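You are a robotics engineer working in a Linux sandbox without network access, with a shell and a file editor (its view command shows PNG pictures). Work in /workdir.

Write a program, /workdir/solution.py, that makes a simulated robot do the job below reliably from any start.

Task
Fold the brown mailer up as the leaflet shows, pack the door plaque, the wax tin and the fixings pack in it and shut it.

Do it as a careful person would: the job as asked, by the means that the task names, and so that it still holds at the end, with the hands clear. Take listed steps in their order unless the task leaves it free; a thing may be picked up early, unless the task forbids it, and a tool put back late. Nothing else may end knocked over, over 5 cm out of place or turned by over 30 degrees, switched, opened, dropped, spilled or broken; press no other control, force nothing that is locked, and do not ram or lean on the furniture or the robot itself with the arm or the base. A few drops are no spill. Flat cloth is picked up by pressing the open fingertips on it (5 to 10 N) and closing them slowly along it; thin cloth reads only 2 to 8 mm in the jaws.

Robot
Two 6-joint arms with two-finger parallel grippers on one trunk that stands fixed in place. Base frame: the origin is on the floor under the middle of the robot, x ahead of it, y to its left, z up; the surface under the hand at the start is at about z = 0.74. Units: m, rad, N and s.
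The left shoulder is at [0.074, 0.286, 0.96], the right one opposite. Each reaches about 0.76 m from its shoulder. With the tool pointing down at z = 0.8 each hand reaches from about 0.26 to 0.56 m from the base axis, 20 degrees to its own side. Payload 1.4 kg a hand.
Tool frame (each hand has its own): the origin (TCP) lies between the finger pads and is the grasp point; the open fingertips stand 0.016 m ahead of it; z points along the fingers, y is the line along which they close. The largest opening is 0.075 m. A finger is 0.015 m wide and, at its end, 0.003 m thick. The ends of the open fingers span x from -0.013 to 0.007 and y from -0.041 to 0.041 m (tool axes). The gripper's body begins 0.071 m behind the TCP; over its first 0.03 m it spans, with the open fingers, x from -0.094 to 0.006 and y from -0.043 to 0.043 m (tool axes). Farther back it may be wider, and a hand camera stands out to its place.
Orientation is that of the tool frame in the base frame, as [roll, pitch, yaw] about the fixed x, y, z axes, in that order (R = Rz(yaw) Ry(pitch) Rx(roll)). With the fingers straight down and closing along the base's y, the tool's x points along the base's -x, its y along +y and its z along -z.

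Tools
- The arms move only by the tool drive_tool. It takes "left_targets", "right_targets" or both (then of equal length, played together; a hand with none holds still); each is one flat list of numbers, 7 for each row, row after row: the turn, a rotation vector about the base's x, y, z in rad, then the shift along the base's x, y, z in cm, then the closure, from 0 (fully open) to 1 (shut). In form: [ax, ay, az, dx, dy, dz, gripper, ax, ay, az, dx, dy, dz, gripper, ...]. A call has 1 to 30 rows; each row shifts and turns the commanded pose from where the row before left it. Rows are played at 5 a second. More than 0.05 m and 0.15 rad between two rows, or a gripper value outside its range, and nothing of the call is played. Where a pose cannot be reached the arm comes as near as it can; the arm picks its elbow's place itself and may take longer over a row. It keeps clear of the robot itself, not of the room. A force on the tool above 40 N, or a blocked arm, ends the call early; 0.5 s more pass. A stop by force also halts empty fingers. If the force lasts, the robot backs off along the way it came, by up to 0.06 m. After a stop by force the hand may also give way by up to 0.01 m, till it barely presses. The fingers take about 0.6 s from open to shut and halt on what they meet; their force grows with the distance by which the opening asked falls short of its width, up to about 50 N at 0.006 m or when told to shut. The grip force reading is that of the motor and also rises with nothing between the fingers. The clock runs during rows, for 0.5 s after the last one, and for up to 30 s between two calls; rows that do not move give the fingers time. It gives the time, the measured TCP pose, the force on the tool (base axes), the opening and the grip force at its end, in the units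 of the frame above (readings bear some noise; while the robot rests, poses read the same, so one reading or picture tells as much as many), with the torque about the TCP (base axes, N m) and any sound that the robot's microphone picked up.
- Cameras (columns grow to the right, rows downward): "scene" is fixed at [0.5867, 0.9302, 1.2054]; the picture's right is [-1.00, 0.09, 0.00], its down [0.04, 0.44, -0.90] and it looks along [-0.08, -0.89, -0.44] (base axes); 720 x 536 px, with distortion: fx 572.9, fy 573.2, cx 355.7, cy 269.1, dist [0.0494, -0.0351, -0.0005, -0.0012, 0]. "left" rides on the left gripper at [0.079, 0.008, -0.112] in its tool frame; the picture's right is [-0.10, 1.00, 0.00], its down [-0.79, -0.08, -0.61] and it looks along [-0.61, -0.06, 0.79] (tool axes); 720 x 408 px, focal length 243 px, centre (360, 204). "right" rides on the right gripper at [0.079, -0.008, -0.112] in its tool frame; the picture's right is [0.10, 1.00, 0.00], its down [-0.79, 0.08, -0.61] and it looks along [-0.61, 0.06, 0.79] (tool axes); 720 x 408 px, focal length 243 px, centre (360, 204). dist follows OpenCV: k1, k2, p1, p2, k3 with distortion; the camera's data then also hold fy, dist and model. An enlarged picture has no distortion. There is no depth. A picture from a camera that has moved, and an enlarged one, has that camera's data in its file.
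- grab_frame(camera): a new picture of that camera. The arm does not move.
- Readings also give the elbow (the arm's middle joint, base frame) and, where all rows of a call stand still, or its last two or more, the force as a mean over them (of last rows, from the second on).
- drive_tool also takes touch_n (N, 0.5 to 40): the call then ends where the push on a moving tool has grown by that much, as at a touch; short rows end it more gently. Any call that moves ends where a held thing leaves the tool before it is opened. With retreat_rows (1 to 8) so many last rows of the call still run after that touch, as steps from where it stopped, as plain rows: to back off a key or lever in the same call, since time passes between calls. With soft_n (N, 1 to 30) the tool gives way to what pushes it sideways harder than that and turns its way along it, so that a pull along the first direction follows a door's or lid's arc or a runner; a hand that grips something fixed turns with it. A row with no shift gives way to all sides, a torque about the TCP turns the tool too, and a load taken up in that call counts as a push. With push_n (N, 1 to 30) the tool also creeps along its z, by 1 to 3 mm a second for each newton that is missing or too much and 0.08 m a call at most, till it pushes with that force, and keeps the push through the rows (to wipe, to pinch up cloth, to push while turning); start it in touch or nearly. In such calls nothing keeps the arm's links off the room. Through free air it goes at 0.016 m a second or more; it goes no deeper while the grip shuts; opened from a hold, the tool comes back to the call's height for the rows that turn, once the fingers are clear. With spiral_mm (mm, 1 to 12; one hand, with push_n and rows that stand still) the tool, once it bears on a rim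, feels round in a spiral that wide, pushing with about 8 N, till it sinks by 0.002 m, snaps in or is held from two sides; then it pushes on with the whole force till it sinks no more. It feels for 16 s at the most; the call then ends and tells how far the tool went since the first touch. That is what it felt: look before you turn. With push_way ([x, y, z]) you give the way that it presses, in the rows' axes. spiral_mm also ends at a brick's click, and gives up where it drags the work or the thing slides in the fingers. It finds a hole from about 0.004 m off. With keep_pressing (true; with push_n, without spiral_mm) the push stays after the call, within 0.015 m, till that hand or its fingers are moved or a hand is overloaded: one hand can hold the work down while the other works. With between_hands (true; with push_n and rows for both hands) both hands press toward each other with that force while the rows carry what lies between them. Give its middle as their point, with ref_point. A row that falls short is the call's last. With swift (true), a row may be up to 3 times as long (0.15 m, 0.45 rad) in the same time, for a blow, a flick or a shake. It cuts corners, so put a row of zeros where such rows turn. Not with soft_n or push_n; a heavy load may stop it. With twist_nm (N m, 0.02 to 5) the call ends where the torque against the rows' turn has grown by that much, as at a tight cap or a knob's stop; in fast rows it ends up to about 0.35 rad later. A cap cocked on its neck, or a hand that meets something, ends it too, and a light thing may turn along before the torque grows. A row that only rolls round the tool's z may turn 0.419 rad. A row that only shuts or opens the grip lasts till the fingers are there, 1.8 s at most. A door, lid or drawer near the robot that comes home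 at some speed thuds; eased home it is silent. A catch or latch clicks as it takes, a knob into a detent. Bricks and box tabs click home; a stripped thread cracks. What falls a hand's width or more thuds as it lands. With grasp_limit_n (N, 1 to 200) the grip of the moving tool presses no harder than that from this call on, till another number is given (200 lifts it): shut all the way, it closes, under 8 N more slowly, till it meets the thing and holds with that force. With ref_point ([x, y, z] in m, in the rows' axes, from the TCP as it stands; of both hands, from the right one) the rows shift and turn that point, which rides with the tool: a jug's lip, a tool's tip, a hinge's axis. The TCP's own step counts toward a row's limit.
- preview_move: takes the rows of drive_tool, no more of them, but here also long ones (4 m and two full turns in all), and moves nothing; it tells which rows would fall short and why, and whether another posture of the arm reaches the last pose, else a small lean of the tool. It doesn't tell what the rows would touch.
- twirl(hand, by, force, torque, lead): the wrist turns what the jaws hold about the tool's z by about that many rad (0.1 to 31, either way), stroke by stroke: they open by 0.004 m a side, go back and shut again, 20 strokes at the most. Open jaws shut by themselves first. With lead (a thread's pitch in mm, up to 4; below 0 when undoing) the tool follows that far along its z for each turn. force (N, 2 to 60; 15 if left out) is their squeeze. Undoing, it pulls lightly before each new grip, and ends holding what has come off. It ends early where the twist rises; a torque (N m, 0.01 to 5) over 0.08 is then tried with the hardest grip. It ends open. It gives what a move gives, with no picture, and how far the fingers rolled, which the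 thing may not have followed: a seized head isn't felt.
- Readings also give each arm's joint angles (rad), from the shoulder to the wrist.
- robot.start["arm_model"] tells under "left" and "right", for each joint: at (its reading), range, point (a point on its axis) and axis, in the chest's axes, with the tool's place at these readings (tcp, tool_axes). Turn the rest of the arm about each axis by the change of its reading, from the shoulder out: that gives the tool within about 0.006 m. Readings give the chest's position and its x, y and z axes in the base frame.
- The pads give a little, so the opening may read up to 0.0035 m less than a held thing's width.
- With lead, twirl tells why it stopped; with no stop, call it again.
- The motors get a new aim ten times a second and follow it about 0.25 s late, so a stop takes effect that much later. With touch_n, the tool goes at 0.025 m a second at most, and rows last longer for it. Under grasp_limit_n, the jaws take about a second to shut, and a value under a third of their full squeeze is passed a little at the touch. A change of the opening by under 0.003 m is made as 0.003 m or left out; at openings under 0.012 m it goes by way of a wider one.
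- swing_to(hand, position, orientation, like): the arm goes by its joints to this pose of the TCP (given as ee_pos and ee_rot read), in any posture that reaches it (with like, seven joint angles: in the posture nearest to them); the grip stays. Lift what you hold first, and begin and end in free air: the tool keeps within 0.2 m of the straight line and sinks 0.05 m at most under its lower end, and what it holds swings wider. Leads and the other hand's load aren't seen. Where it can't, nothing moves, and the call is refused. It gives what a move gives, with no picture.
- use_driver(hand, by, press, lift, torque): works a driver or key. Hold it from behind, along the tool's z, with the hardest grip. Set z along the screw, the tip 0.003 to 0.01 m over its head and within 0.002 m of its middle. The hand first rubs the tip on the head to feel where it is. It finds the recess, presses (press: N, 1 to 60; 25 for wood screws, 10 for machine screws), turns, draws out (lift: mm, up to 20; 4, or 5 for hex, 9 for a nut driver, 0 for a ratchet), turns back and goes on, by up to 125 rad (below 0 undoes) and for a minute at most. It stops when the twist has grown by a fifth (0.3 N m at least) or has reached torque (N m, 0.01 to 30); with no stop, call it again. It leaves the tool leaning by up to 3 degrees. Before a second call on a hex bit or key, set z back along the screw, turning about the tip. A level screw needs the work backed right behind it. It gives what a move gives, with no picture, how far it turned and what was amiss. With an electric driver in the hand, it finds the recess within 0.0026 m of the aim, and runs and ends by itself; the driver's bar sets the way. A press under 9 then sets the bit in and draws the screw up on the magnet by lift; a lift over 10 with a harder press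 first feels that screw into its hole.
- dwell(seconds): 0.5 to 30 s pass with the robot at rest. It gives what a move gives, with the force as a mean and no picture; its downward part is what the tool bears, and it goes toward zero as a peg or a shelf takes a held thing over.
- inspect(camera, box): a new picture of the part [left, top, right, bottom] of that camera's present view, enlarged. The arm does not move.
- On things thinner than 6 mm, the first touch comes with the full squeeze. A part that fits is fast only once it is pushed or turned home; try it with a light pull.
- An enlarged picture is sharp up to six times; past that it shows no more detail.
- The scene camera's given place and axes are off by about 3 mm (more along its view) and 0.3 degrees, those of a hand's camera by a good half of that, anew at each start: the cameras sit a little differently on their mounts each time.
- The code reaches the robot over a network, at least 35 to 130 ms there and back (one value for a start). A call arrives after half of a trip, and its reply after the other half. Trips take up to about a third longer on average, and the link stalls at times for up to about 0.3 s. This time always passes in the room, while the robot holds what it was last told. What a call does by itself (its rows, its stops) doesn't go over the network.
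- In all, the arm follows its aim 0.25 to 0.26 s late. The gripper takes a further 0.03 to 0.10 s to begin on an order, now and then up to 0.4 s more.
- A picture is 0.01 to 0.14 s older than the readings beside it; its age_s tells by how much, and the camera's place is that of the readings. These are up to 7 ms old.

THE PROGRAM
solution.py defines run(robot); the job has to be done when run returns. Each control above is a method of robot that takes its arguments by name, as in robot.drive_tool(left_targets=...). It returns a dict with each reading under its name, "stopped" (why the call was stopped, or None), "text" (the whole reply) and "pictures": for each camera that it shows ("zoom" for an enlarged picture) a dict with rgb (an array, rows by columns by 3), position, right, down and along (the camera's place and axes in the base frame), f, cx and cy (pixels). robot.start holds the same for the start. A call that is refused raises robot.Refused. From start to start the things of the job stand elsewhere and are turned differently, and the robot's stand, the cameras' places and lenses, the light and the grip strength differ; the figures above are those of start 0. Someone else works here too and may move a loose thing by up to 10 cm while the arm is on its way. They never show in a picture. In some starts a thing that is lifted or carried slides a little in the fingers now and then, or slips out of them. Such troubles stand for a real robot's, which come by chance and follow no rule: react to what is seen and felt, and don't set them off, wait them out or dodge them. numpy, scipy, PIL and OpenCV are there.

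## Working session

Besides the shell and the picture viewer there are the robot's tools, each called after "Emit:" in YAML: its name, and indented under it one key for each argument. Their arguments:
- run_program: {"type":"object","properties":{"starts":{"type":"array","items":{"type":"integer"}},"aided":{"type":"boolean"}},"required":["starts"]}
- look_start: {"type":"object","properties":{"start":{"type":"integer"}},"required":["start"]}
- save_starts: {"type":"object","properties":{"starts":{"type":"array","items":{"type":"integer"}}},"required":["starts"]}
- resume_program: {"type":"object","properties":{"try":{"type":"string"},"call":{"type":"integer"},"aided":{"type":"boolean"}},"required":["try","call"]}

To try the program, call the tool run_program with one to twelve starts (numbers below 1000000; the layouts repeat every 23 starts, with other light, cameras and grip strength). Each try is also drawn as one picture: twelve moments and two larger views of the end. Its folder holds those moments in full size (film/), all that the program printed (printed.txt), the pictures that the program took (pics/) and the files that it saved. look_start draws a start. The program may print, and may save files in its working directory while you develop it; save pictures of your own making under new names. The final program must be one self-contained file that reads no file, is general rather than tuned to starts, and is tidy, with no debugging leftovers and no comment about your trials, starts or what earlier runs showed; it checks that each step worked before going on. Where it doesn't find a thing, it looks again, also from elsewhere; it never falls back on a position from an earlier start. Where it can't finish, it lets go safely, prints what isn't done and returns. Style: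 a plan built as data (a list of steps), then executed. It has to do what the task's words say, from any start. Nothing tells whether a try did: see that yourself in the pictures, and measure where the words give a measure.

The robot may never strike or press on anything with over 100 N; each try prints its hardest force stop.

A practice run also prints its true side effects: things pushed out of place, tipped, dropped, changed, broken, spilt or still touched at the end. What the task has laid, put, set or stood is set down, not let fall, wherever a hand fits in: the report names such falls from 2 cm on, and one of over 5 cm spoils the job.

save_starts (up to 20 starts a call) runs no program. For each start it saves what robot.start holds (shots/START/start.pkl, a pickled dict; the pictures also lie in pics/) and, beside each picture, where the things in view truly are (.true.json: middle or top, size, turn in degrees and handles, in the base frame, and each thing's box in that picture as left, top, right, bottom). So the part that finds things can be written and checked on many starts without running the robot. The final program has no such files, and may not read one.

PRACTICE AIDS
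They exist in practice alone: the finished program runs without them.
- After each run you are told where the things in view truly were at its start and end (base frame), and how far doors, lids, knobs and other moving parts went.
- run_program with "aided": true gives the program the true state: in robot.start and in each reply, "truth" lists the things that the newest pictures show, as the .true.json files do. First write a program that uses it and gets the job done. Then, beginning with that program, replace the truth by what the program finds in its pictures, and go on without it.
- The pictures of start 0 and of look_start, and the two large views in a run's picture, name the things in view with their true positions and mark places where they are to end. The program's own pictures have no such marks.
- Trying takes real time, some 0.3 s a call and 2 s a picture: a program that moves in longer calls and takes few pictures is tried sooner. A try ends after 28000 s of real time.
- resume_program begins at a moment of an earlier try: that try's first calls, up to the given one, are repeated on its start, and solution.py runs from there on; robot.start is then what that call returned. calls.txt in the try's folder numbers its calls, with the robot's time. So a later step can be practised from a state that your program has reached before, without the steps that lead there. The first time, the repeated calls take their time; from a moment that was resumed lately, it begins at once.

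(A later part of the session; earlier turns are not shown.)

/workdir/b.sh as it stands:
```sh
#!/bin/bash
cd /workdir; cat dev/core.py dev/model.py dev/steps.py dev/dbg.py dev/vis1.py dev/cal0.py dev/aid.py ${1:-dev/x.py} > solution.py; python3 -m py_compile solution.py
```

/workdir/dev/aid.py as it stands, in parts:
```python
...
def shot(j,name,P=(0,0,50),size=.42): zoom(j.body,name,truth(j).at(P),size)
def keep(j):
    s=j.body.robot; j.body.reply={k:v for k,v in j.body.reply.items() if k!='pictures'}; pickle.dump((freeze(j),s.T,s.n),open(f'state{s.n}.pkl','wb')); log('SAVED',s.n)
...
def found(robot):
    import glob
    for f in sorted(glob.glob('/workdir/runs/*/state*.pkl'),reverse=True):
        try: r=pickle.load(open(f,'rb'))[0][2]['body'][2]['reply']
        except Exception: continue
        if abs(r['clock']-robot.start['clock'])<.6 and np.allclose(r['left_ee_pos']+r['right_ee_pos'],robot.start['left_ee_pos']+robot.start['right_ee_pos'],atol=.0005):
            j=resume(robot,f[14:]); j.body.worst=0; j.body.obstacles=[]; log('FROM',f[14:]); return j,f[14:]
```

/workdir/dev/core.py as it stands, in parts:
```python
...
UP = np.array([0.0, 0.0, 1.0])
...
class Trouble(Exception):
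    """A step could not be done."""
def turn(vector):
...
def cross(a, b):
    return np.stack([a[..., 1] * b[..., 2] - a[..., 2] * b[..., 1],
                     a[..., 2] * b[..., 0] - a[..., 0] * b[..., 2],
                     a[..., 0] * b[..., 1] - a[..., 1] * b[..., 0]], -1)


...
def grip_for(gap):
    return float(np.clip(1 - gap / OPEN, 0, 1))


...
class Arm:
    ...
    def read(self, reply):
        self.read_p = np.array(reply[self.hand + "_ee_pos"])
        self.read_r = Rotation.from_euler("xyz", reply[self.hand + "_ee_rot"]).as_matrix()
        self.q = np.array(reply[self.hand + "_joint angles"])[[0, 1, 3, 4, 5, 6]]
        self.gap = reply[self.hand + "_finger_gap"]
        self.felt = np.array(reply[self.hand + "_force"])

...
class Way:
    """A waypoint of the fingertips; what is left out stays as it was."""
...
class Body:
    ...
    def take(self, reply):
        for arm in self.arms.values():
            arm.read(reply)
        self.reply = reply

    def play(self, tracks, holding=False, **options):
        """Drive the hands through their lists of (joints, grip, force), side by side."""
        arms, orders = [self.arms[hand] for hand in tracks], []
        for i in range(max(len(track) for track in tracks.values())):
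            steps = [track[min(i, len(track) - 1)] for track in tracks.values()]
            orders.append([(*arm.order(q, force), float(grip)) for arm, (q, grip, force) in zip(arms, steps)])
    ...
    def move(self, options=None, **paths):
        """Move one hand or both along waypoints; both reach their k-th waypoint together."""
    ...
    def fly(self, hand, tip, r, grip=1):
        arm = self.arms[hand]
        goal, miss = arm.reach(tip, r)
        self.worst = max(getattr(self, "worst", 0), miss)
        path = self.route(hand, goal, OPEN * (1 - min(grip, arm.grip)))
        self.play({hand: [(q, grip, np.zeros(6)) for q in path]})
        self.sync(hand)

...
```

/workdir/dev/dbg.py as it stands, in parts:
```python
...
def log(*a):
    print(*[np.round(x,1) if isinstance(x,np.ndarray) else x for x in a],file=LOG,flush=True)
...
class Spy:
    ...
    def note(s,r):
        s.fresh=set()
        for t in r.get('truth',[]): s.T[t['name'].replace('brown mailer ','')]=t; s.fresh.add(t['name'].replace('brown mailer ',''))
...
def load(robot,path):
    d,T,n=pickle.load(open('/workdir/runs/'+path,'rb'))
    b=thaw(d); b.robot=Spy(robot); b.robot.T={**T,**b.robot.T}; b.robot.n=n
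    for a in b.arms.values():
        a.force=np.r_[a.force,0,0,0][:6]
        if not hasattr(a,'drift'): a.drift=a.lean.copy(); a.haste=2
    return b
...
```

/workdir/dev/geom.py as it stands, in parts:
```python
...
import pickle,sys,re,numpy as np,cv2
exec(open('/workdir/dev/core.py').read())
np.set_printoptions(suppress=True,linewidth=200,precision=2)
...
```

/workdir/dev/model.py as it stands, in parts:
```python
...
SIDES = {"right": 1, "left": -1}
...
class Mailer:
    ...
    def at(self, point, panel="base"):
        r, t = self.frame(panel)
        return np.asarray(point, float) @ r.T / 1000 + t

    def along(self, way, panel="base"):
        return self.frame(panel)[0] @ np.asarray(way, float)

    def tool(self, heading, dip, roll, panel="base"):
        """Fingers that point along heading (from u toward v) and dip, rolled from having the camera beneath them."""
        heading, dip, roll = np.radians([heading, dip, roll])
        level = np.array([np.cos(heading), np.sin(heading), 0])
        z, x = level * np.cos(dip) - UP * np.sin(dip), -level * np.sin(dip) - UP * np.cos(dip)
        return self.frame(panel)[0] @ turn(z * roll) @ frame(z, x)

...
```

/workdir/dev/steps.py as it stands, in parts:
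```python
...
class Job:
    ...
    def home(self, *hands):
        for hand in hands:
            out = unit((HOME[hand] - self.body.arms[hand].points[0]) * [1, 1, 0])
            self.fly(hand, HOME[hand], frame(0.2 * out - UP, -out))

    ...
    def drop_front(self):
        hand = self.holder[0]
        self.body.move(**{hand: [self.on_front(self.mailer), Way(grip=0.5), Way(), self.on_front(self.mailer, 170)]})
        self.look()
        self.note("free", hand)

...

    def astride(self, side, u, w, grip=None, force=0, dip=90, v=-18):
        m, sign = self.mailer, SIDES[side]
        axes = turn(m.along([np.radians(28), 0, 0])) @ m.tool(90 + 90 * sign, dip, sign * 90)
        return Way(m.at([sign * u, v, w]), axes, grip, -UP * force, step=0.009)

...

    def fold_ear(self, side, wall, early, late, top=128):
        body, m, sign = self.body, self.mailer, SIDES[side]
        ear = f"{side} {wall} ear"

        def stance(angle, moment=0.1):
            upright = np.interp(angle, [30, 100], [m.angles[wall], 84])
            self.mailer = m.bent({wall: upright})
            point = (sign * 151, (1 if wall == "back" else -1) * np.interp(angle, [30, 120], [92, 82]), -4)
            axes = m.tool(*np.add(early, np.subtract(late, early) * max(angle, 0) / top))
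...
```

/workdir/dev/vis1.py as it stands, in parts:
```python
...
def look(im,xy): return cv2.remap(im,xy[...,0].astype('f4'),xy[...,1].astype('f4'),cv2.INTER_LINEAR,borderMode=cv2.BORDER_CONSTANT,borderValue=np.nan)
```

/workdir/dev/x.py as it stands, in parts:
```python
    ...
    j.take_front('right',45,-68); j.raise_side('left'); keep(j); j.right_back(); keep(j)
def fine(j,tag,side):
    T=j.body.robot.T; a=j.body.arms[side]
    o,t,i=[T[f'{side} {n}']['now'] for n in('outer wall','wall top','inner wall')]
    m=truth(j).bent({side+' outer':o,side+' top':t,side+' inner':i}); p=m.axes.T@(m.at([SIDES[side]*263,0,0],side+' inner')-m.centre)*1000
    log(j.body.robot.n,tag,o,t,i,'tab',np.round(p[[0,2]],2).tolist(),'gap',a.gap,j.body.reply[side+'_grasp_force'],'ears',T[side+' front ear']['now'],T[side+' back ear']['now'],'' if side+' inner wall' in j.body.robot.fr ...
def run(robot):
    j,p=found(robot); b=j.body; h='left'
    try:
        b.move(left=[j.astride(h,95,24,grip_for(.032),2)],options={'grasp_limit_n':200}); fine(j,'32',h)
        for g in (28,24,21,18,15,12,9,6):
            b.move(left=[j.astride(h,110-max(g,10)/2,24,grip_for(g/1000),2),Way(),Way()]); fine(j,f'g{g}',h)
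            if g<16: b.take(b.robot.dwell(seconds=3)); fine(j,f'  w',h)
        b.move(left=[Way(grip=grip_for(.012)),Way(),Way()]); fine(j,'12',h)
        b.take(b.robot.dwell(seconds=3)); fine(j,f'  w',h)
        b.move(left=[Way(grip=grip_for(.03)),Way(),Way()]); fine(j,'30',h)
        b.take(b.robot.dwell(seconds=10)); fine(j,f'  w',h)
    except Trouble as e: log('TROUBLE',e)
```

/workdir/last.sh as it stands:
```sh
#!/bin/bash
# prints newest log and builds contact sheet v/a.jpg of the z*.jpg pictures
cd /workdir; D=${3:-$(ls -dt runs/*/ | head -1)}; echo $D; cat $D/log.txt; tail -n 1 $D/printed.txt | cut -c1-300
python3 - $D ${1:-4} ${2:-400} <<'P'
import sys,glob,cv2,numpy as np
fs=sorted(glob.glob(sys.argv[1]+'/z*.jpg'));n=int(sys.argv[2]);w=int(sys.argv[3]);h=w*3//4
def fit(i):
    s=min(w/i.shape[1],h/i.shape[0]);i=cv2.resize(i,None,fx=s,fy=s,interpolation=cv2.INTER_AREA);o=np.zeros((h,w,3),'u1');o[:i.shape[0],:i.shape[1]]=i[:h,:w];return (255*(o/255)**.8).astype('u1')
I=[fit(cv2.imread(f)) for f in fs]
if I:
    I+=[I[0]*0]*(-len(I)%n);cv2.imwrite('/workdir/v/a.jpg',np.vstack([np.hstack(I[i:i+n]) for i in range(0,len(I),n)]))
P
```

View /workdir/v/a.jpg

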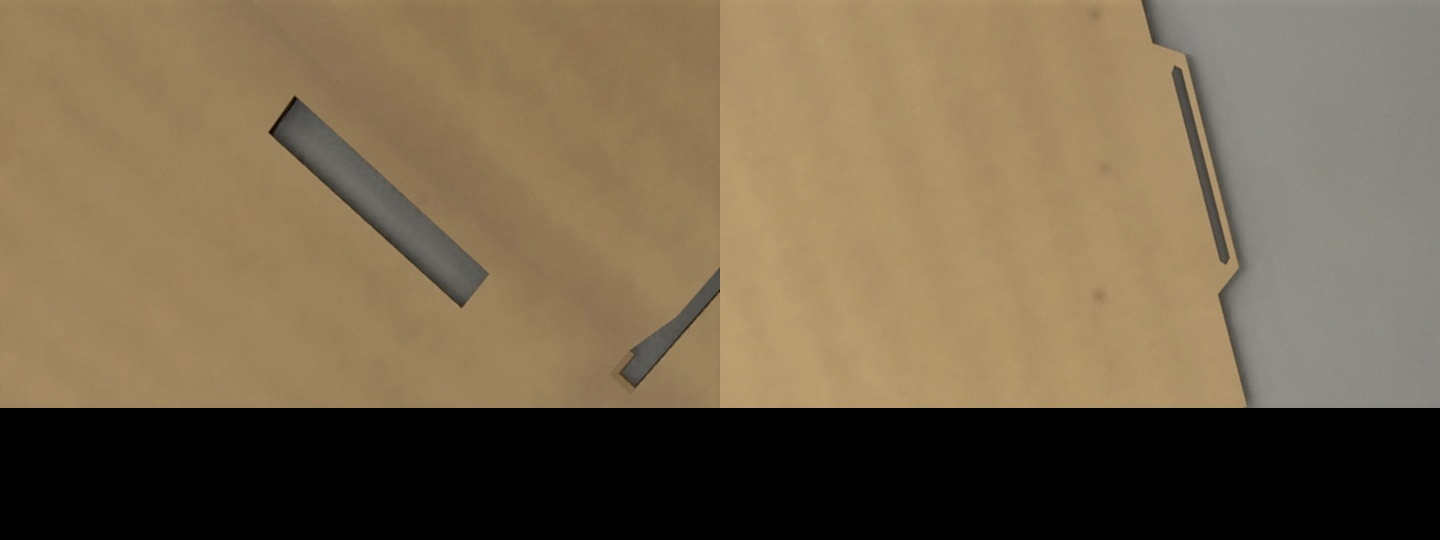

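```bash
cd /workdir && python3 - <<'P'
s=open('dev/x.py').read()
i=s.index('def run(robot):')
s=s[:i]+'''def run(robot):
    j,p=found(robot); b=j.body; h='left'
    try:
        b.move(left=[j.astride(h,95,24,grip_for(.032),2),j.astride(h,100,20,grip_for(.021),2,v=-2)],options={'grasp_limit_n':200}); fine(j,'21',h)
        for w,f in ((14,2),(10,4),(8,10),(8,18)):
            b.move(left=[j.astride(h,100,w,None,f,v=0),Way()]); fine(j,f'w{w}',h); j.note('',h)
        shot(j,'palm',(-105,0,50),.25)
        for g in (15,12,9,6,3):
            b.move(left=[j.astride(h,110-max(g,10)/2,8,grip_for(g/1000),18,v=0),Way(),Way()]); fine(j,f'g{g}',h); j.note('',h)
            b.take(b.robot.dwell(seconds=2)); fine(j,f'  w',h)
        b.move(left=[j.astride(h,105,8,None,28,v=0),Way(),Way()]); fine(j,'28N',h); j.note('',h)
        for f in (20,10,4):
            b.move(left=[Way(),Way(),Way()],options={'grasp_limit_n':f}); fine(j,f'lim{f}',h)
        b.move(left=[Way(grip=grip_for(.014)),Way(),Way()]); fine(j,'14',h)
        b.move(left=[j.astride(h,105,24,grip_for(.03),0),Way(),Way()]); fine(j,'30',h)
        b.take(b.robot.dwell(seconds=10)); fine(j,f'  w',h)
    except Trouble as e: log('TROUBLE',e)
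'''
open('dev/x.py','w').write(s)
P
./b.sh
```

```text
(no output)
```

Emit:
resume_program:
  try: "059_start20"
  call: 286
  aided: true

```text
start 20: the program ran to its end; ended at 613 s after 19 calls; force stops 0; side effects: mailer front is still touched; mailer left side is still touched; mailer left inner is still touched; mailer left roll is still touched; picture: runs/069_start20/film.png
truly, at the start (base frame, m): brown mailer middle [0.36, 0.133, 0.741], turned -57.0 degrees; door plaque middle [0.31, -0.181, 0.765], turned -156.0 degrees; brown mailer inside top [0.363, 0.135, 0.743], turned -57.0 degrees; wax tin middle [0.338, -0.256, 0.765], turned -159.0 degrees; fixings pack middle [0.367, -0.33, 0.765], turned -164.0 degrees; order board middle [0.338, -0.256, 0.748], turned -159.0 degrees; brown mailer front wall middle [0.273, 0.077, 0.741], turned to 0.0 degrees (shut 90.0, open 0.0); brown mailer right front ear middle [0.348, -0.036, 0.741], turned to -0.0 degrees (shut 90.0, open 0.0); brown mailer left front ear middle [0.201, 0.19, 0.741], turned to -0.0 degrees (shut 90.0, open 0.0); brown mailer right outer wall middle [0.439, 0.011, 0.741], turned to 0.0 degrees (shut 90.0, open 0.0); brown mailer right inner wall middle [0.482, -0.055, 0.741], turned to 0.0 degrees (shut 90.0, open 0.0); brown mailer right wall top middle [0.461, -0.022, 0.741], turned to 0.0 degrees (shut 90.0, open 0.0); brown mailer left outer wall middle [0.28, 0.254, 0.741], turned to 0.0 degrees (shut 90.0, open 0.0); brown mailer back wall middle [0.446, 0.189, 0.741], turned to -0.0 degrees (shut 90.0, open 0.0); brown mailer left wall top middle [0.258, 0.288, 0.741], turned to 0.0 degrees (shut 90.0, open 0.0); brown mailer right back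 ear middle [0.519, 0.075, 0.741], turned to 0.0 degrees (shut 90.0, open 0.0)
truly, at the end (base frame, m): brown mailer middle [0.4, 0.145, 0.742], turned -91.0 degrees; door plaque middle [0.31, -0.181, 0.765], turned -156.0 degrees; brown mailer inside top [0.404, 0.145, 0.743], turned -91.0 degrees; brown mailer left front ear middle [0.362, 0.251, 0.779], turned to 89.6 degrees (shut 90.0, open 0.0); brown mailer left outer wall middle [0.402, 0.253, 0.778], turned to 89.9 degrees (shut 90.0, open 0.0); brown mailer left inner wall middle [0.402, 0.247, 0.781], turned to 108.0 degrees (shut 90.0, open 0.0); brown mailer front wall middle [0.33, 0.147, 0.778], turned to 84.7 degrees (shut 90.0, open 0.0); brown mailer left wall top middle [0.402, 0.25, 0.816], turned to 72.2 degrees (shut 90.0, open 0.0); brown mailer right front ear middle [0.357, 0.035, 0.779], turned to 79.1 degrees (shut 90.0, open 0.0); brown mailer left back ear middle [0.442, 0.249, 0.779], turned to 89.6 degrees (shut 90.0, open 0.0); brown mailer right outer wall middle [0.397, 0.008, 0.764], turned to 37.1 degrees (shut 90.0, open 0.0); brown mailer right back ear middle [0.438, 0.034, 0.779], turned to 79.5 degrees (shut 90.0, open 0.0); brown mailer right wall top middle [0.396, -0.024, 0.788], turned to 1.1 degrees (shut 90.0, open 0.0); brown mailer back wall middle [0.47, 0.144, 0.778], turned to 85.0 degrees (shut 90.0, open 0.0); brown mailer right inner wall middle [0.396, -0.055, 0.813], turned to 1.1 degrees (shut 90.0, open 0.0); brown mailer left lid wing middle [0.479, 0.268, 0.88], turned to 0.0 degrees (shut 90.0, open 0.0)
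truly, parts that move: brown mailer front wall turns from 90 (shut) to 0 (open) degrees: 0 at the start, 0 to 86.1 on the way, 84.7 at the end; brown mailer right front ear turns from 90 (shut) to 0 (open) degrees: -0 at the start, -0 to 80.9 on the way, 79.1 at the end; brown mailer left front ear turns from 90 (shut) to 0 (open) degrees: -0 at the start, -0 to 91 on the way, 89.6 at the end; brown mailer right outer wall turns from 90 (shut) to 0 (open) degrees: 0 at the start, 0 to 37.2 on the way, 37.1 at the end; brown mailer right inner wall turns from 90 (shut) to 0 (open) degrees: 0 at the start, 0 to 1.1 on the way, 1.1 at the end; brown mailer right wall top turns from 90 (shut) to 0 (open) degrees: 0 at the start, 0 to 1.1 on the way, 1.1 at the end; brown mailer left outer wall turns from 90 (shut) to 0 (open) degrees: 0 at the start, 0 to 90.4 on the way, 89.9 at the end; brown mailer back wall turns from 90 (shut) to 0 (open) degrees: -0 at the start, -0 to 85 on the way, 85 at the end
```

```bash
cd /workdir && ./last.sh 2 600 | sed 's/| front.*LBE=90//'
```

```text
runs/069_start20/
FROM 059_start20/state286.pkl
   !#287 stopped in row 4 (left hand): the held thing left the tool; the commanded pose is now the measured one [] stopped in row 4 (left hand): the held thing left the tool; the commanded pose is now the measured one
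288 21 89.2 77.9 91.3 tab [-87.65, 1.16] gap 0.0211 0.5 ears 89.5 89.5 
289 w14 89.2 78.9 90.7 tab [-88.14, 0.94] gap 0.0211 0.6 ears 89.5 89.5 
#289 t588  L[-101,-19,15] e[3,-7,1] F[1,-2,2] gap21.1/1N  LO=89 LT=79 LI=91 | 400,145,-91.3  
290 w10 89.2 79.1 90.6 tab [-88.26, 0.89] gap 0.0213 2.1 ears 89.5 89.5 
#290 t589  L[-101,-20,12] e[3,-8,2] F[1,-1,4] gap21.3/2N  LO=89 LT=79 LI=91 | 400,145,-91.3  
291 w8 89.3 77.2 93.5 tab [-89.59, 0.84] gap 0.0197 7.1 ears 89.5 89.5 
#291 t591  L[-102,-21,9] e[2,-8,1] F[1,-1,12] gap19.7/7N  LO=89 LT=77 LI=94 | 400,145,-91.3  
292 w8 89.3 77.1 93.7 tab [-89.72, 0.83] gap 0.02 8.2 ears 89.5 89.5 
#292 t592  L[-101,-23,7] e[3,-11,-1] F[1,1,15] gap20.0/8N  LO=89 LT=77 LI=94 | 400,145,-91.3  
   !#294 stopped in row 2 (left hand): the held thing left the tool; the commanded pose is now the measured one [] stopped in row 2 (left hand): the held thing left the tool; the commanded pose is now the measured one
295 g15 89.7 70.2 106.5 tab [-97.61, 0.62] gap 0.0159 1.0 ears 89.6 89.6 
#295 t594  L[-103,-28,2] e[3,-16,-6] F[-1,-1,23] gap15.9/1N  LO=90 LT=70 LI=106 | 400,145,-91.3  
296   w 89.7 70.3 106.4 tab [-97.6, 0.61] gap 0.0159 0.1 ears 89.6 89.6 
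297 g12 90.4 68.8 107.9 tab [-97.66, 0.64] gap 0.0132 7.6 ears 91.0 91.0 
#297 t598  L[-103,-28,2] e[4,-16,-6] F[-2,-2,22] gap13.2/8N | front=85 back=85 RFE=79 RBE=80 RO=37 RT=1 RI=1 LFE=91 LBE=91 LO=90 LT=69 LI=108 | 400,145,-91.3  
298   w 90.4 68.8 108.1 tab [-97.92, 0.63] gap 0.013 6.5 ears 91.0 91.0 
299 g9 90.3 68.8 109.9 tab [-100.27, 0.57] gap 0.0105 14.9 ears 90.0 90.0 
#299 t602  L[-104,-28,2] e[4,-15,-6] F[-1,0,21] gap10.5/15N  LO=90 LT=69 LI=110 | 400,145,-91.3  
300   w 90.3 68.8 110.1 tab [-100.53, 0.57] gap 0.0103 13.8 ears 90.0 90.0 
301 g6 89.9 71.4 108.7 tab [-101.99, 0.31] gap 0.0089 26.5 ears 89.6 89.6 
#301 t606  L[-106,-27,2] e[3,-15,-6] F[1,0,19] gap8.9/26N  LO=90 LT=71 LI=109 | 400,145,-91.1  
302   w 89.9 71.9 108.2 tab [-101.97, 0.25] gap 0.0089 26.2 ears 89.6 89.6 
303 g3 89.9 72.0 108.1 tab [-101.97, 0.24] gap 0.0084 57.6 ears 89.6 89.6 
#303 t610  L[-105,-26,3] e[4,-14,-5] F[2,-1,21] gap8.4/58N  LO=90 LT=72 LI=108 | 400,145,-91.1  
304   w 89.9 72.1 108.0 tab [-101.96, 0.23] gap 0.0084 58.1 ears 89.6 89.6 
   !#305 left hand out of reach, approached as far as the arm can: row 1 (row 1: the arm would meet the robot's body; short by 0.023 m and 0.07 rad) ['left hand out of reach, approached as far as the arm can'] None
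TROUBLE a pose was out of reach
```

View /workdir/runs/069_start20/z01.jpg

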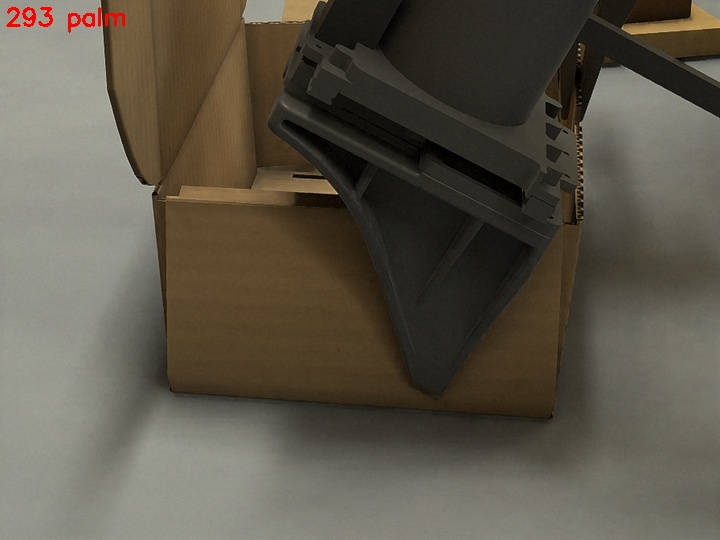

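```bash
cd /workdir && sed -i 's/def astride(self, side, u, w, grip=None, force=0, dip=90, v=-18):/def astride(self, side, u, w, grip=None, force=0, dip=90, v=-18, lean=28):/; s/np.radians(28), 0, 0\])) @ m.tool(90 + 90 \* sign, dip/np.radians(lean), 0, 0])) @ m.tool(90 + 90 * sign, dip/' dev/steps.py && python3 - <<'P'
s=open('dev/x.py').read()
i=s.index('def run(robot):')
s=s[:i]+'''def run(robot):
    j,p=found(robot); b=j.body; h='left'
    A=lambda u,w,g=None,f=0: j.astride(h,u,w,g,f,v=14,lean=35)
    try:
        b.move(left=[A(87,26,None,2),A(95,24,grip_for(.032),2),A(105,22,1,0),Way(),Way()],options={'grasp_limit_n':30}); fine(j,'shut',h)
        b.move(left=[Way(grip=grip_for(.014)),Way(),Way()]); fine(j,'14',h); j.note('',h)
        for w,f in ((16,0),(14,3),(12,8),(12,16)):
            b.move(left=[A(105,w,None,f),Way()]); fine(j,f'w{w}',h); j.note('',h)
        shot(j,'palm',(-105,0,50),.25); keep(j)
        for f in (8,14,22):
            b.move(left=[Way(grip=1),Way(),Way()],options={'grasp_limit_n':f}); fine(j,f'lim{f}',h); j.note('',h)
            b.take(b.robot.dwell(seconds=3)); fine(j,f'  w',h)
        for f in (10,3):
            b.move(left=[Way(),Way(),Way()],options={'grasp_limit_n':f}); fine(j,f'lim{f}',h)
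            b.take(b.robot.dwell(seconds=3)); fine(j,f'  w',h)
        b.move(left=[Way(grip=grip_for(.014)),Way(),Way()]); fine(j,'14',h)
        b.take(b.robot.dwell(seconds=3)); fine(j,f'  w',h)
        b.move(left=[A(105,24,grip_for(.03),0),Way(),Way()]); fine(j,'30',h)
        b.take(b.robot.dwell(seconds=10)); fine(j,f'  w',h)
    except Trouble as e: log('TROUBLE',e)
'''
open('dev/x.py','w').write(s)
P
./b.sh
```

```text
(no output)
```

Emit:
resume_program:
  try: "059_start20"
  call: 286
  aided: true

```text
start 20: the program ran to its end; ended at 634 s after 21 calls; force stops 0; side effects: mailer front is still touched; picture: runs/070_start20/film.png
truly, at the start (base frame, m): brown mailer middle [0.36, 0.133, 0.741], turned -57.0 degrees; door plaque middle [0.31, -0.181, 0.765], turned -156.0 degrees; brown mailer inside top [0.363, 0.135, 0.743], turned -57.0 degrees; wax tin middle [0.338, -0.256, 0.765], turned -159.0 degrees; fixings pack middle [0.367, -0.33, 0.765], turned -164.0 degrees; order board middle [0.338, -0.256, 0.748], turned -159.0 degrees; brown mailer front wall middle [0.273, 0.077, 0.741], turned to 0.0 degrees (shut 90.0, open 0.0); brown mailer right front ear middle [0.348, -0.036, 0.741], turned to -0.0 degrees (shut 90.0, open 0.0); brown mailer left front ear middle [0.201, 0.19, 0.741], turned to -0.0 degrees (shut 90.0, open 0.0); brown mailer right outer wall middle [0.439, 0.011, 0.741], turned to 0.0 degrees (shut 90.0, open 0.0); brown mailer right inner wall middle [0.482, -0.055, 0.741], turned to 0.0 degrees (shut 90.0, open 0.0); brown mailer right wall top middle [0.461, -0.022, 0.741], turned to 0.0 degrees (shut 90.0, open 0.0); brown mailer left outer wall middle [0.28, 0.254, 0.741],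 turned to 0.0 degrees (shut 90.0, open 0.0); brown mailer back wall middle [0.446, 0.189, 0.741], turned to -0.0 degrees (shut 90.0, open 0.0); brown mailer left wall top middle [0.258, 0.288, 0.741], turned to 0.0 degrees (shut 90.0, open 0.0); brown mailer right back ear middle [0.519, 0.075, 0.741], turned to 0.0 degrees (shut 90.0, open 0.0)
truly, at the end (base frame, m): brown mailer middle [0.392, 0.148, 0.742], turned -90.0 degrees; door plaque middle [0.31, -0.181, 0.765], turned -156.0 degrees; brown mailer inside top [0.396, 0.148, 0.743], turned -90.0 degrees; brown mailer left inner wall middle [0.393, 0.248, 0.781], turned to 106.1 degrees (shut 90.0, open 0.0); brown mailer left outer wall middle [0.393, 0.257, 0.778], turned to 89.7 degrees (shut 90.0, open 0.0); brown mailer left wall top middle [0.393, 0.254, 0.816], turned to 69.9 degrees (shut 90.0, open 0.0); brown mailer left front ear middle [0.354, 0.254, 0.779], turned to 89.6 degrees (shut 90.0, open 0.0); brown mailer left back ear middle [0.432, 0.253, 0.779], turned to 89.6 degrees (shut 90.0, open 0.0); brown mailer front wall middle [0.323, 0.149, 0.778], turned to 85.6 degrees (shut 90.0, open 0.0); brown mailer right front ear middle [0.352, 0.039, 0.779], turned to 80.3 degrees (shut 90.0, open 0.0); brown mailer right outer wall middle [0.391, 0.011, 0.764], turned to 37.0 degrees (shut 90.0, open 0.0); brown mailer back wall middle [0.462, 0.148, 0.778], turned to 85.1 degrees (shut 90.0, open 0.0); brown mailer right back ear middle [0.431, 0.038, 0.779], turned to 79.6 degrees (shut 90.0, open 0.0); brown mailer left lid wing middle [0.469, 0.273, 0.88], turned to 0.0 degrees (shut 90.0, open 0.0); brown mailer right wall top middle [0.391, -0.021, 0.788], turned to 1.1 degrees (shut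 90.0, open 0.0); brown mailer lid middle [0.468, 0.148, 0.879], turned to 1.7 degrees (shut 90.0, open 0.0)
truly, parts that move: brown mailer front wall turns from 90 (shut) to 0 (open) degrees: 0 at the start, 0 to 86.1 on the way, 85.6 at the end; brown mailer right front ear turns from 90 (shut) to 0 (open) degrees: -0 at the start, -0 to 80.9 on the way, 80.3 at the end; brown mailer left front ear turns from 90 (shut) to 0 (open) degrees: -0 at the start, -0 to 89.9 on the way, 89.6 at the end; brown mailer right outer wall turns from 90 (shut) to 0 (open) degrees: 0 at the start, 0 to 37.2 on the way, 37 at the end; brown mailer right inner wall turns from 90 (shut) to 0 (open) degrees: 0 at the start, 0 to 1.1 on the way, 1.1 at the end; brown mailer right wall top turns from 90 (shut) to 0 (open) degrees: 0 at the start, 0 to 1.1 on the way, 1.1 at the end; brown mailer left outer wall turns from 90 (shut) to 0 (open) degrees: 0 at the start, 0 to 90.3 on the way, 89.7 at the end; brown mailer back wall turns from 90 (shut) to 0 (open) degrees: -0 at the start, -0 to 85.2 on the way, 85.1 at the end
```

```bash
cd /workdir && ./last.sh 2 600 | sed 's/| front.*LBE=90//'
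```

```text
runs/070_start20/
FROM 059_start20/state286.pkl
287 shut 89.2 88.8 76.7 tab [-82.78, 0.98] gap 0.0248 12.9 ears 89.5 89.5 
288 14 89.7 72.3 101.1 tab [-93.23, 0.77] gap 0.0157 13.0 ears 89.6 89.6 
#288 t588  L[-104,2,15] e[2,-9,-7] F[-1,-2,4] gap15.7/13N  LO=90 LT=72 LI=101 | 392,148,-90.5  
289 w16 89.5 72.3 101.4 tab [-93.62, 0.78] gap 0.0154 11.5 ears 89.5 89.5 
#289 t590  L[-103,2,15] e[3,-9,-1] F[-1,-4,9] gap15.4/12N  LO=90 LT=72 LI=101 | 392,148,-90.5  
290 w14 89.5 72.2 101.6 tab [-93.76, 0.77] gap 0.0154 11.2 ears 89.5 89.5 
#290 t590  L[-103,1,14] e[3,-10,0] F[-1,-5,15] gap15.4/11N  LO=90 LT=72 LI=102 | 392,148,-90.5  
291 w12 89.6 72.0 102.0 tab [-94.02, 0.74] gap 0.0154 11.1 ears 89.6 89.6 
#291 t592  L[-103,1,12] e[3,-10,0] F[0,-5,21] gap15.4/11N  LO=90 LT=72 LI=102 | 392,148,-90.5  
292 w12 89.6 71.9 102.1 tab [-94.03, 0.75] gap 0.0151 10.3 ears 89.6 89.6 
#292 t592  L[-103,-2,9] e[3,-13,-3] F[-1,-3,25] gap15.1/10N  LO=90 LT=72 LI=102 | 392,148,-90.5  
SAVED 293
294 lim8 89.6 71.8 102.3 tab [-94.16, 0.75] gap 0.0151 10.0 ears 89.6 89.6 
#294 t594  L[-102,-2,9] e[4,-13,-3] F[0,-3,26] gap15.1/10N  LO=90 LT=72 LI=102 | 392,148,-90.5  
295   w 89.6 71.7 102.7 tab [-94.55, 0.72] gap 0.0151 8.8 ears 89.6 89.6 
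296 lim14 89.6 71.7 102.7 tab [-94.55, 0.72] gap 0.0149 8.7 ears 89.6 89.5 
#296 t599  L[-103,-2,9] e[4,-13,-3] F[-1,-5,26] gap14.9/9N  LO=90 LT=72 LI=103 | 392,148,-90.5  
297   w 89.7 71.2 103.6 tab [-95.09, 0.7] gap 0.0143 14.3 ears 89.6 89.6 
298 lim22 89.7 71.0 103.9 tab [-95.23, 0.71] gap 0.014 16.9 ears 89.6 89.6 
#298 t603  L[-103,-1,9] e[3,-12,-3] F[-1,-2,27] gap14.0/17N  LO=90 LT=71 LI=104 | 392,148,-90.5  
299   w 89.8 70.6 104.9 tab [-96.03, 0.67] gap 0.0135 17.3 ears 89.6 89.6 
300 lim10 89.7 70.5 105.2 tab [-96.29, 0.68] gap 0.0132 11.2 ears 89.6 89.6 
301   w 89.7 70.3 105.7 tab [-96.69, 0.67] gap 0.013 9.3 ears 89.6 89.6 
302 lim3 89.7 70.3 105.8 tab [-96.82, 0.66] gap 0.013 6.2 ears 89.6 89.6 
303   w 89.7 70.1 106.2 tab [-97.09, 0.66] gap 0.013 4.8 ears 89.6 89.6 
304 14 90.3 69.2 107.1 tab [-97.12, 0.65] gap 0.0138 1.9 ears 89.9 89.9 
305   w 90.2 69.2 107.1 tab [-97.12, 0.67] gap 0.0138 1.8 ears 89.9 89.9 
306 30 89.7 69.9 106.4 tab [-97.1, 0.69] gap 0.0297 0.0 ears 89.6 89.6 
307   w 89.7 69.9 106.1 tab [-96.71, 0.71] gap 0.0297 0.1 ears 89.6 89.6 
```

```bash
cd /workdir && python3 - <<'P'
s=open('dev/x.py').read()
i=s.index('def run(robot):')
s=s[:i]+'''def run(robot):
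    j,p=found(robot); b=j.body; h='left'
    A=lambda u,w,g=None,f=0: j.astride(h,u,w,g,f,v=14,lean=35)
    try:
        b.move(left=[A(87,30,None,0),A(95,29,grip_for(.032),0),A(105,28,1,0),Way(),Way()],options={'grasp_limit_n':200}); b.take(b.robot.dwell(seconds=1)); fine(j,'shut',h)
        b.move(left=[Way(grip=grip_for(.014)),Way(),Way()]); fine(j,'14',h); j.note('',h)
        b.move(left=[A(105,20,None,0),Way()]); fine(j,f'w20',h); j.note('',h)
        b.move(left=[Way(grip=1),Way(),Way()],options={'grasp_limit_n':15}); b.take(b.robot.dwell(seconds=2)); fine(j,f'lim15',h); j.note('',h); keep(j)
        b.move(left=[Way(),Way(),Way()],options={'grasp_limit_n':3}); fine(j,f'lim3',h)
        for w,f in ((14,3),(13,8),(13,16),(13,21)):
            b.move(left=[A(105,w,None,f),Way()]); fine(j,f'w{w}',h); j.note('',h)
            b.take(b.robot.dwell(seconds=2)); fine(j,f'  w',h)
        b.move(left=[Way(grip=grip_for(.014)),Way(),Way()]); fine(j,'14',h)
        b.take(b.robot.dwell(seconds=3)); fine(j,f'  w',h)
        b.move(left=[A(105,24,grip_for(.03),0),Way(),Way()]); fine(j,'30',h)
        b.take(b.robot.dwell(seconds=10)); fine(j,f'  w',h)
    except Trouble as e: log('TROUBLE',e)
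'''
open('dev/x.py','w').write(s)
P
./b.sh
```

```text
(no output)
```

Emit:
resume_program:
  try: "059_start20"
  call: 286
  aided: true

```text
start 20: the program ran to its end; ended at 608 s after 14 calls; force stops 0; side effects: mailer front is still touched; mailer left side is still touched; mailer left inner is still touched; mailer left roll is still touched; picture: runs/071_start20/film.png
truly, at the start (base frame, m): brown mailer middle [0.36, 0.133, 0.741], turned -57.0 degrees; door plaque middle [0.31, -0.181, 0.765], turned -156.0 degrees; brown mailer inside top [0.363, 0.135, 0.743], turned -57.0 degrees; wax tin middle [0.338, -0.256, 0.765], turned -159.0 degrees; fixings pack middle [0.367, -0.33, 0.765], turned -164.0 degrees; order board middle [0.338, -0.256, 0.748], turned -159.0 degrees; brown mailer front wall middle [0.273, 0.077, 0.741], turned to 0.0 degrees (shut 90.0, open 0.0); brown mailer right front ear middle [0.348, -0.036, 0.741], turned to -0.0 degrees (shut 90.0, open 0.0); brown mailer left front ear middle [0.201, 0.19, 0.741], turned to -0.0 degrees (shut 90.0, open 0.0); brown mailer right outer wall middle [0.439, 0.011, 0.741], turned to 0.0 degrees (shut 90.0, open 0.0); brown mailer right inner wall middle [0.482, -0.055, 0.741], turned to 0.0 degrees (shut 90.0, open 0.0); brown mailer right wall top middle [0.461, -0.022, 0.741], turned to 0.0 degrees (shut 90.0, open 0.0); brown mailer left outer wall middle [0.28, 0.254, 0.741], turned to 0.0 degrees (shut 90.0, open 0.0); brown mailer back wall middle [0.446, 0.189, 0.741], turned to -0.0 degrees (shut 90.0, open 0.0); brown mailer left wall top middle [0.258, 0.288, 0.741], turned to 0.0 degrees (shut 90.0, open 0.0); brown mailer right back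 ear middle [0.519, 0.075, 0.741], turned to 0.0 degrees (shut 90.0, open 0.0)
truly, at the end (base frame, m): brown mailer middle [0.395, 0.145, 0.741], turned -91.0 degrees; door plaque middle [0.31, -0.181, 0.765], turned -156.0 degrees; brown mailer inside top [0.399, 0.145, 0.743], turned -91.0 degrees; fixings pack middle [0.367, -0.33, 0.765], turned -164.0 degrees; brown mailer left outer wall middle [0.397, 0.254, 0.778], turned to 89.7 degrees (shut 90.0, open 0.0); brown mailer left inner wall middle [0.397, 0.247, 0.78], turned to 100.0 degrees (shut 90.0, open 0.0); brown mailer left front ear middle [0.358, 0.251, 0.779], turned to 89.6 degrees (shut 90.0, open 0.0); brown mailer left wall top middle [0.397, 0.251, 0.815], turned to 80.3 degrees (shut 90.0, open 0.0); brown mailer left back ear middle [0.436, 0.25, 0.779], turned to 89.6 degrees (shut 90.0, open 0.0); brown mailer front wall middle [0.326, 0.147, 0.778], turned to 85.4 degrees (shut 90.0, open 0.0); brown mailer right front ear middle [0.353, 0.036, 0.779], turned to 79.9 degrees (shut 90.0, open 0.0); brown mailer right outer wall middle [0.392, 0.008, 0.763], turned to 36.7 degrees (shut 90.0, open 0.0); brown mailer right back ear middle [0.432, 0.034, 0.779], turned to 79.9 degrees (shut 90.0, open 0.0); brown mailer back wall middle [0.464, 0.144, 0.778], turned to 85.4 degrees (shut 90.0, open 0.0); brown mailer right wall top middle [0.391, -0.024, 0.787], turned to 1.1 degrees (shut 90.0, open 0.0); brown mailer left lid wing middle [0.473, 0.268, 0.88], turned to 0.0 degrees (shut 90.0, open 0.0)
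truly, parts that move: brown mailer front wall turns from 90 (shut) to 0 (open) degrees: 0 at the start, 0 to 86.1 on the way, 85.4 at the end; brown mailer right front ear turns from 90 (shut) to 0 (open) degrees: -0 at the start, -0 to 80.9 on the way, 79.9 at the end; brown mailer left front ear turns from 90 (shut) to 0 (open) degrees: -0 at the start, -0 to 89.8 on the way, 89.6 at the end; brown mailer right outer wall turns from 90 (shut) to 0 (open) degrees: 0 at the start, 0 to 37.2 on the way, 36.7 at the end; brown mailer right inner wall turns from 90 (shut) to 0 (open) degrees: 0 at the start, 0 to 1.1 on the way, 1.1 at the end; brown mailer right wall top turns from 90 (shut) to 0 (open) degrees: 0 at the start, 0 to 1.1 on the way, 1.1 at the end; brown mailer left outer wall turns from 90 (shut) to 0 (open) degrees: 0 at the start, 0 to 90.2 on the way, 89.7 at the end; brown mailer back wall turns from 90 (shut) to 0 (open) degrees: -0 at the start, -0 to 85.4 on the way, 85.4 at the end
```

```bash
cd /workdir && ./last.sh 2 600 | sed 's/| front.*LBE=90//'
```

```text
runs/071_start20/
FROM 059_start20/state286.pkl
288 shut 89.9 70.5 109.6 tab [-102.03, 0.41] gap 0.0084 57.4 ears 89.6 89.6 
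289 14 89.9 69.4 109.5 tab [-100.51, 0.56] gap 0.0143 0.0 ears 89.6 89.6 
#289 t590  L[-107,7,28] e[2,0,0] F[0,0,1] gap14.3/0N  LO=90 LT=69 LI=110 | 395,145,-91.3  
290 w20 89.9 69.3 109.5 tab [-100.38, 0.57] gap 0.0143 0.1 ears 89.6 89.6 
#290 t591  L[-108,3,18] e[2,-3,-2] F[0,0,0] gap14.3/0N  LO=90 LT=69 LI=110 | 395,145,-91.3  
292 lim15 90.0 70.0 110.0 tab [-101.92, 0.46] gap 0.0092 12.4 ears 89.6 89.6 
#292 t595  L[-107,4,17] e[2,-3,-3] F[0,-2,4] gap9.2/12N  LO=90 LT=70 LI=110 | 395,145,-91.3  
SAVED 292
293 lim3 90.0 70.1 109.9 tab [-101.91, 0.45] gap 0.0092 7.4 ears 89.6 89.6 
294 w14 89.8 77.8 102.4 tab [-101.92, -0.42] gap 0.0095 6.0 ears 89.6 89.6 
#294 t598  L[-106,4,15] e[3,-2,1] F[-1,-3,9] gap9.5/6N  LO=90 LT=78 LI=102 | 395,145,-91.3  
295   w 89.7 78.6 101.6 tab [-101.89, -0.5] gap 0.0092 6.1 ears 89.6 89.6 
296 w13 89.7 79.1 101.1 tab [-101.88, -0.56] gap 0.0095 7.1 ears 89.6 89.6 
#296 t601  L[-106,3,13] e[3,-3,0] F[0,-1,10] gap9.5/7N  LO=90 LT=79 LI=101 | 395,145,-91.3  
   !#297 heard: click, click ['heard'] None
297   w 89.7 80.1 100.2 tab [-101.99, -0.68] gap 0.0092 5.4 ears 89.6 89.6 
298 w13 89.7 80.1 100.1 tab [-101.86, -0.68] gap 0.0092 5.9 ears 89.6 89.6 
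#298 t605  L[-106,0,10] e[4,-7,-3] F[1,1,18] gap9.2/6N  LO=90 LT=80 LI=100 | 395,145,-91.1  
299   w 89.7 80.2 100.1 tab [-101.99, -0.69] gap 0.0092 5.6 ears 89.6 89.6 
   !#300 left hand out of reach, approached as far as the arm can: row 1 (row 1: the arm would meet the robot's body; short by 0.006 m and 0.017 rad) ['left hand out of reach, approached as far as the arm can'] None
TROUBLE a pose was out of reach
```

```bash
cd /workdir
python3 - <<'P'
s=open('/workdir/dev/steps.py').read()
i=s.index('    def astride('); k=s.index('    def fold_ear(')
s=s[:i]+'''    def astride(self, side, u, w, grip=None, force=0, dip=90, v=10, lean=35):
        m, sign = self.mailer, SIDES[side]
        axes = turn(m.along([np.radians(lean), 0, 0])) @ m.tool(90 + 90 * sign, dip, sign * 90)
        return Way(m.at([sign * u, v, w]), axes, grip, -UP * force, step=0.009)

    def roll_over(self, side, gap=0.056):
        """Push the inner wall over the top with one finger and straddle the side."""
        body, m, sign = self.body, self.mailer, SIDES[side]
        wall, panel, out = side + " outer", side + " inner", m.along([sign, 0, 0])

        def stance(fold, moment=0.2):
            bent = m.bent({wall: min(90 + fold, 90), side + " top": max(fold, 0)})
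            axes = self.astride(side, 0, 0, dip=np.interp(fold, [-45, 0, 80], [42, 62, 90]), lean=np.interp(fold, [0, 80], [28, 35])).axes
            across = axes[:, 1] * np.sign(axes[:, 1] @ out) * gap / 2
            force = bent.along(UP, panel) * moment / np.interp(fold, [0, 10], [0.124, 0.051])
            return Way(bent.at([sign * 232, 5, -4], panel) + across, axes, force=np.r_[force, cross(-across, force)], step=0.01)

        start = m.angles[wall] - 90
        first = stance(start - 8, 0)
        self.fly(side, first.tip + out * 0.045, first.axes, grip_for(gap))
        body.move(**{side: [first] + [stance(fold) for fold in np.linspace(start + 5, 0, 4)]})
        self.note("upright", side)
        body.move(**{side: [stance(fold) for fold in (10, 25, 40, 55, 70, 82)]})
        self.note("82", side)
        body.move(**{side: [self.astride(side, *way) for way in ((87, 70, None, 3), (86, 50, None, 3), (86, 30, None, 1), (95, 29, grip_for(0.032)))]},
                  options={"grasp_limit_n": 200})
        self.note("32", side)

    def seat_tabs(self, side):
        """Pinch the doubled wall so that its tabs stand over their slots, ease the pinch, and press them in with the palm."""
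        body = self.body
        for attempt in range(4):
            body.heard = ""
            body.move(**{side: [self.astride(side, 105, 28, 1), Way(), Way()]}, options={"grasp_limit_n": 200})
            body.wait(1)
            self.note("shut", side)
            body.move(**{side: [Way()] * 3}, options={"grasp_limit_n": 3})
            body.move(**{side: [self.astride(side, 105, w, force=force) for w, force in ((19, 0), (14, 3), (13, 8), (13, 12 + attempt))]})
            for _ in range(3):
                body.wait(2)
                self.note("palm", side)
                if "click" in body.heard:
                    return body.move(**{side: [self.astride(side, 105, 22)]})
            body.move(**{side: [self.astride(side, 105, 28, grip_for(0.014))]})
        raise Trouble(f"the {side} tabs do not click")

    def leave_side(self, side):
        self.body.move(**{side: [Way(grip=grip_for(0.04)), Way(), self.astride(side, 105, 100, v=-40)]})
        self.look()
        self.note("free", side)

'''+s[k:]
open('/workdir/dev/steps.py','w').write(s)
s=open('/workdir/dev/core.py').read()
s=s.replace('''        self.reply = reply

''','''        self.reply = reply
        self.heard = getattr(self, "heard", "") + str(reply.get("heard", ""))

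    def wait(self, seconds):
        self.take(self.robot.dwell(seconds=seconds))

''',1)
open('/workdir/dev/core.py','w').write(s)
s=open('/workdir/dev/x.py').read()
i=s.index('def fine(')
s=s[:i]+'''def run(robot):
    j,p=found(robot); b=j.body; h='left'
    try:
        b.move(left=[j.astride(h,87,30),j.astride(h,95,29,grip_for(.032))],options={'grasp_limit_n':200})
        j.seat_tabs('left'); b.move(left=[Way(),Way()],options={'grasp_limit_n':40}); j.drop_front(); keep(j)
        j.roll_over('right'); j.seat_tabs('right'); j.leave_side('right'); j.home('right'); j.look(); j.note('end','left'); shot(j,'tabs',(100,30,10),.12); keep(j)
    except Trouble as e: log('TROUBLE',e)
'''
open('/workdir/dev/x.py','w').write(s)
import json,glob,numpy as np
for n in range(23):
    T={}
    for f in glob.glob(f'/workdir/shots/{n}/pics/*.true.json'):
        d=json.load(open(f)); d=d if isinstance(d,list) else d.get('things',d)
        for t in d: T[t['name']]=t
    out=[]
    for k in('order board','door plaque','wax tin','fixings pack'):
        if k in T:
            c=np.array(T[k]['centre']); d=c[:2]-[.06,-.3]; rad=np.degrees(np.arctan2(d[1],d[0]))
            out.append(f"{k.split()[1]} {c[0]:.2f},{c[1]:.2f} r{np.hypot(*d):.2f} y{(T[k]['yaw']+90)%180-90:.0f} rel{(T[k]['yaw']-rad+90)%180-90:.0f}")
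    print(n,' | '.join(out))
P
./b.sh
```

```text
0 board 0.37,-0.25 r0.32 y13 rel4 | plaque 0.39,-0.33 r0.33 y16 rel21 | tin 0.37,-0.25 r0.32 y13 rel4 | pack 0.36,-0.17 r0.32 y8 rel-15
1 plaque 0.29,-0.14 r0.28 y-76 rel68 | tin 0.37,-0.12 r0.36 y-79 rel71 | pack 0.44,-0.10 r0.43 y-84 rel69
2 board 0.36,-0.10 r0.36 y75 rel42 | plaque 0.29,-0.08 r0.31 y78 rel35 | tin 0.36,-0.10 r0.36 y75 rel42 | pack 0.44,-0.13 r0.42 y70 rel46
3 board 0.33,-0.23 r0.28 y4 rel-12 | plaque 0.32,-0.14 r0.31 y7 rel-23 | tin 0.33,-0.23 r0.28 y4 rel-12 | pack 0.33,-0.30 r0.27 y-1 rel0
4 board 0.35,-0.29 r0.29 y-2 rel-5 | plaque 0.35,-0.21 r0.31 y1 rel-17 | tin 0.35,-0.29 r0.29 y-2 rel-5 | pack 0.35,-0.37 r0.30 y-7 rel6
5 board 0.49,-0.23 r0.43 y-81 rel90 | plaque 0.56,-0.22 r0.51 y-78 rel-87 | tin 0.49,-0.23 r0.43 y-81 rel90 | pack 0.41,-0.24 r0.35 y-86 rel85
6 board 0.31,-0.30 r0.25 y85 rel85 | plaque 0.39,-0.30 r0.33 y88 rel89 | tin 0.31,-0.30 r0.25 y85 rel85 | pack 0.23,-0.29 r0.17 y80 rel77
7 board 0.31,-0.21 r0.26 y84 rel64 | plaque 0.23,-0.20 r0.19 y87 rel57 | tin 0.31,-0.21 r0.26 y84 rel64 | pack 0.39,-0.22 r0.34 y79 rel65
8 board 0.39,-0.23 r0.34 y-90 rel79 | plaque 0.47,-0.23 r0.42 y-87 rel84 | tin 0.39,-0.23 r0.34 y-90 rel79 | pack 0.31,-0.23 r0.26 y85 rel70
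9 board 0.34,-0.31 r0.28 y-30 rel-28 | plaque 0.30,-0.38 r0.25 y-27 rel-9 | tin 0.34,-0.31 r0.28 y-30 rel-28 | pack 0.38,-0.24 r0.33 y-35 rel-46
10 plaque 0.52,-0.14 r0.49 y-79 rel82 | tin 0.44,-0.15 r0.41 y-82 rel76 | pack 0.36,-0.16 r0.34 y-87 rel68
11 plaque 0.39,-0.17 r0.35 y-82 rel76 | tin 0.47,-0.16 r0.43 y-85 rel76 | pack 0.55,-0.16 r0.51 y-90 rel74
12 plaque 0.38,-0.20 r0.33 y-11 rel-28 | tin 0.40,-0.12 r0.38 y-14 rel-42 | pack 0.42,-0.05 r0.44 y-19 rel-54
13 board 0.43,-0.18 r0.39 y88 rel70 | plaque 0.52,-0.18 r0.47 y-89 rel77 | tin 0.43,-0.18 r0.39 y88 rel70 | pack 0.35,-0.18 r0.32 y83 rel61
14 board 0.41,-0.22 r0.36 y85 rel72 | plaque 0.33,-0.21 r0.29 y88 rel70 | tin 0.41,-0.22 r0.36 y85 rel72 | pack 0.49,-0.22 r0.44 y80 rel70
15 board 0.29,-0.27 r0.23 y15 rel7 | plaque 0.31,-0.34 r0.25 y18 rel28 | tin 0.29,-0.27 r0.23 y15 rel7 | pack 0.27,-0.19 r0.23 y10 rel-18
16 board 0.33,-0.12 r0.32 y-23 rel-56 | plaque 0.30,-0.20 r0.26 y-20 rel-43 | tin 0.33,-0.12 r0.32 y-23 rel-56 | pack 0.36,-0.05 r0.39 y-28 rel-68
17 plaque 0.40,-0.05 r0.42 y79 rel42 | tin 0.48,-0.07 r0.48 y76 rel47 | pack 0.55,-0.09 r0.54 y71 rel48
18 plaque 0.27,-0.12 r0.28 y82 rel42 | tin 0.35,-0.14 r0.33 y79 rel50 | pack 0.43,-0.15 r0.40 y74 rel52
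19 board 0.30,-0.08 r0.33 y-80 rel58 | plaque 0.23,-0.10 r0.26 y-77 rel52 | tin 0.30,-0.08 r0.33 y-80 rel58 | pack 0.38,-0.07 r0.40 y-85 rel59
20 board 0.34,-0.26 r0.28 y21 rel12 | plaque 0.31,-0.18 r0.28 y24 rel-1 | tin 0.34,-0.26 r0.28 y21 rel12 | pack 0.37,-0.33 r0.31 y16 rel22
21 plaque 0.42,-0.18 r0.38 y-77 rel84 | tin 0.50,-0.17 r0.46 y-80 rel83 | pack 0.57,-0.15 r0.54 y-85 rel79
22 board 0.36,-0.14 r0.34 y16 rel-11 | plaque 0.38,-0.22 r0.33 y19 rel5 | tin 0.36,-0.14 r0.34 y16 rel-11 | pack 0.34,-0.07 r0.36 y11 rel-29
```

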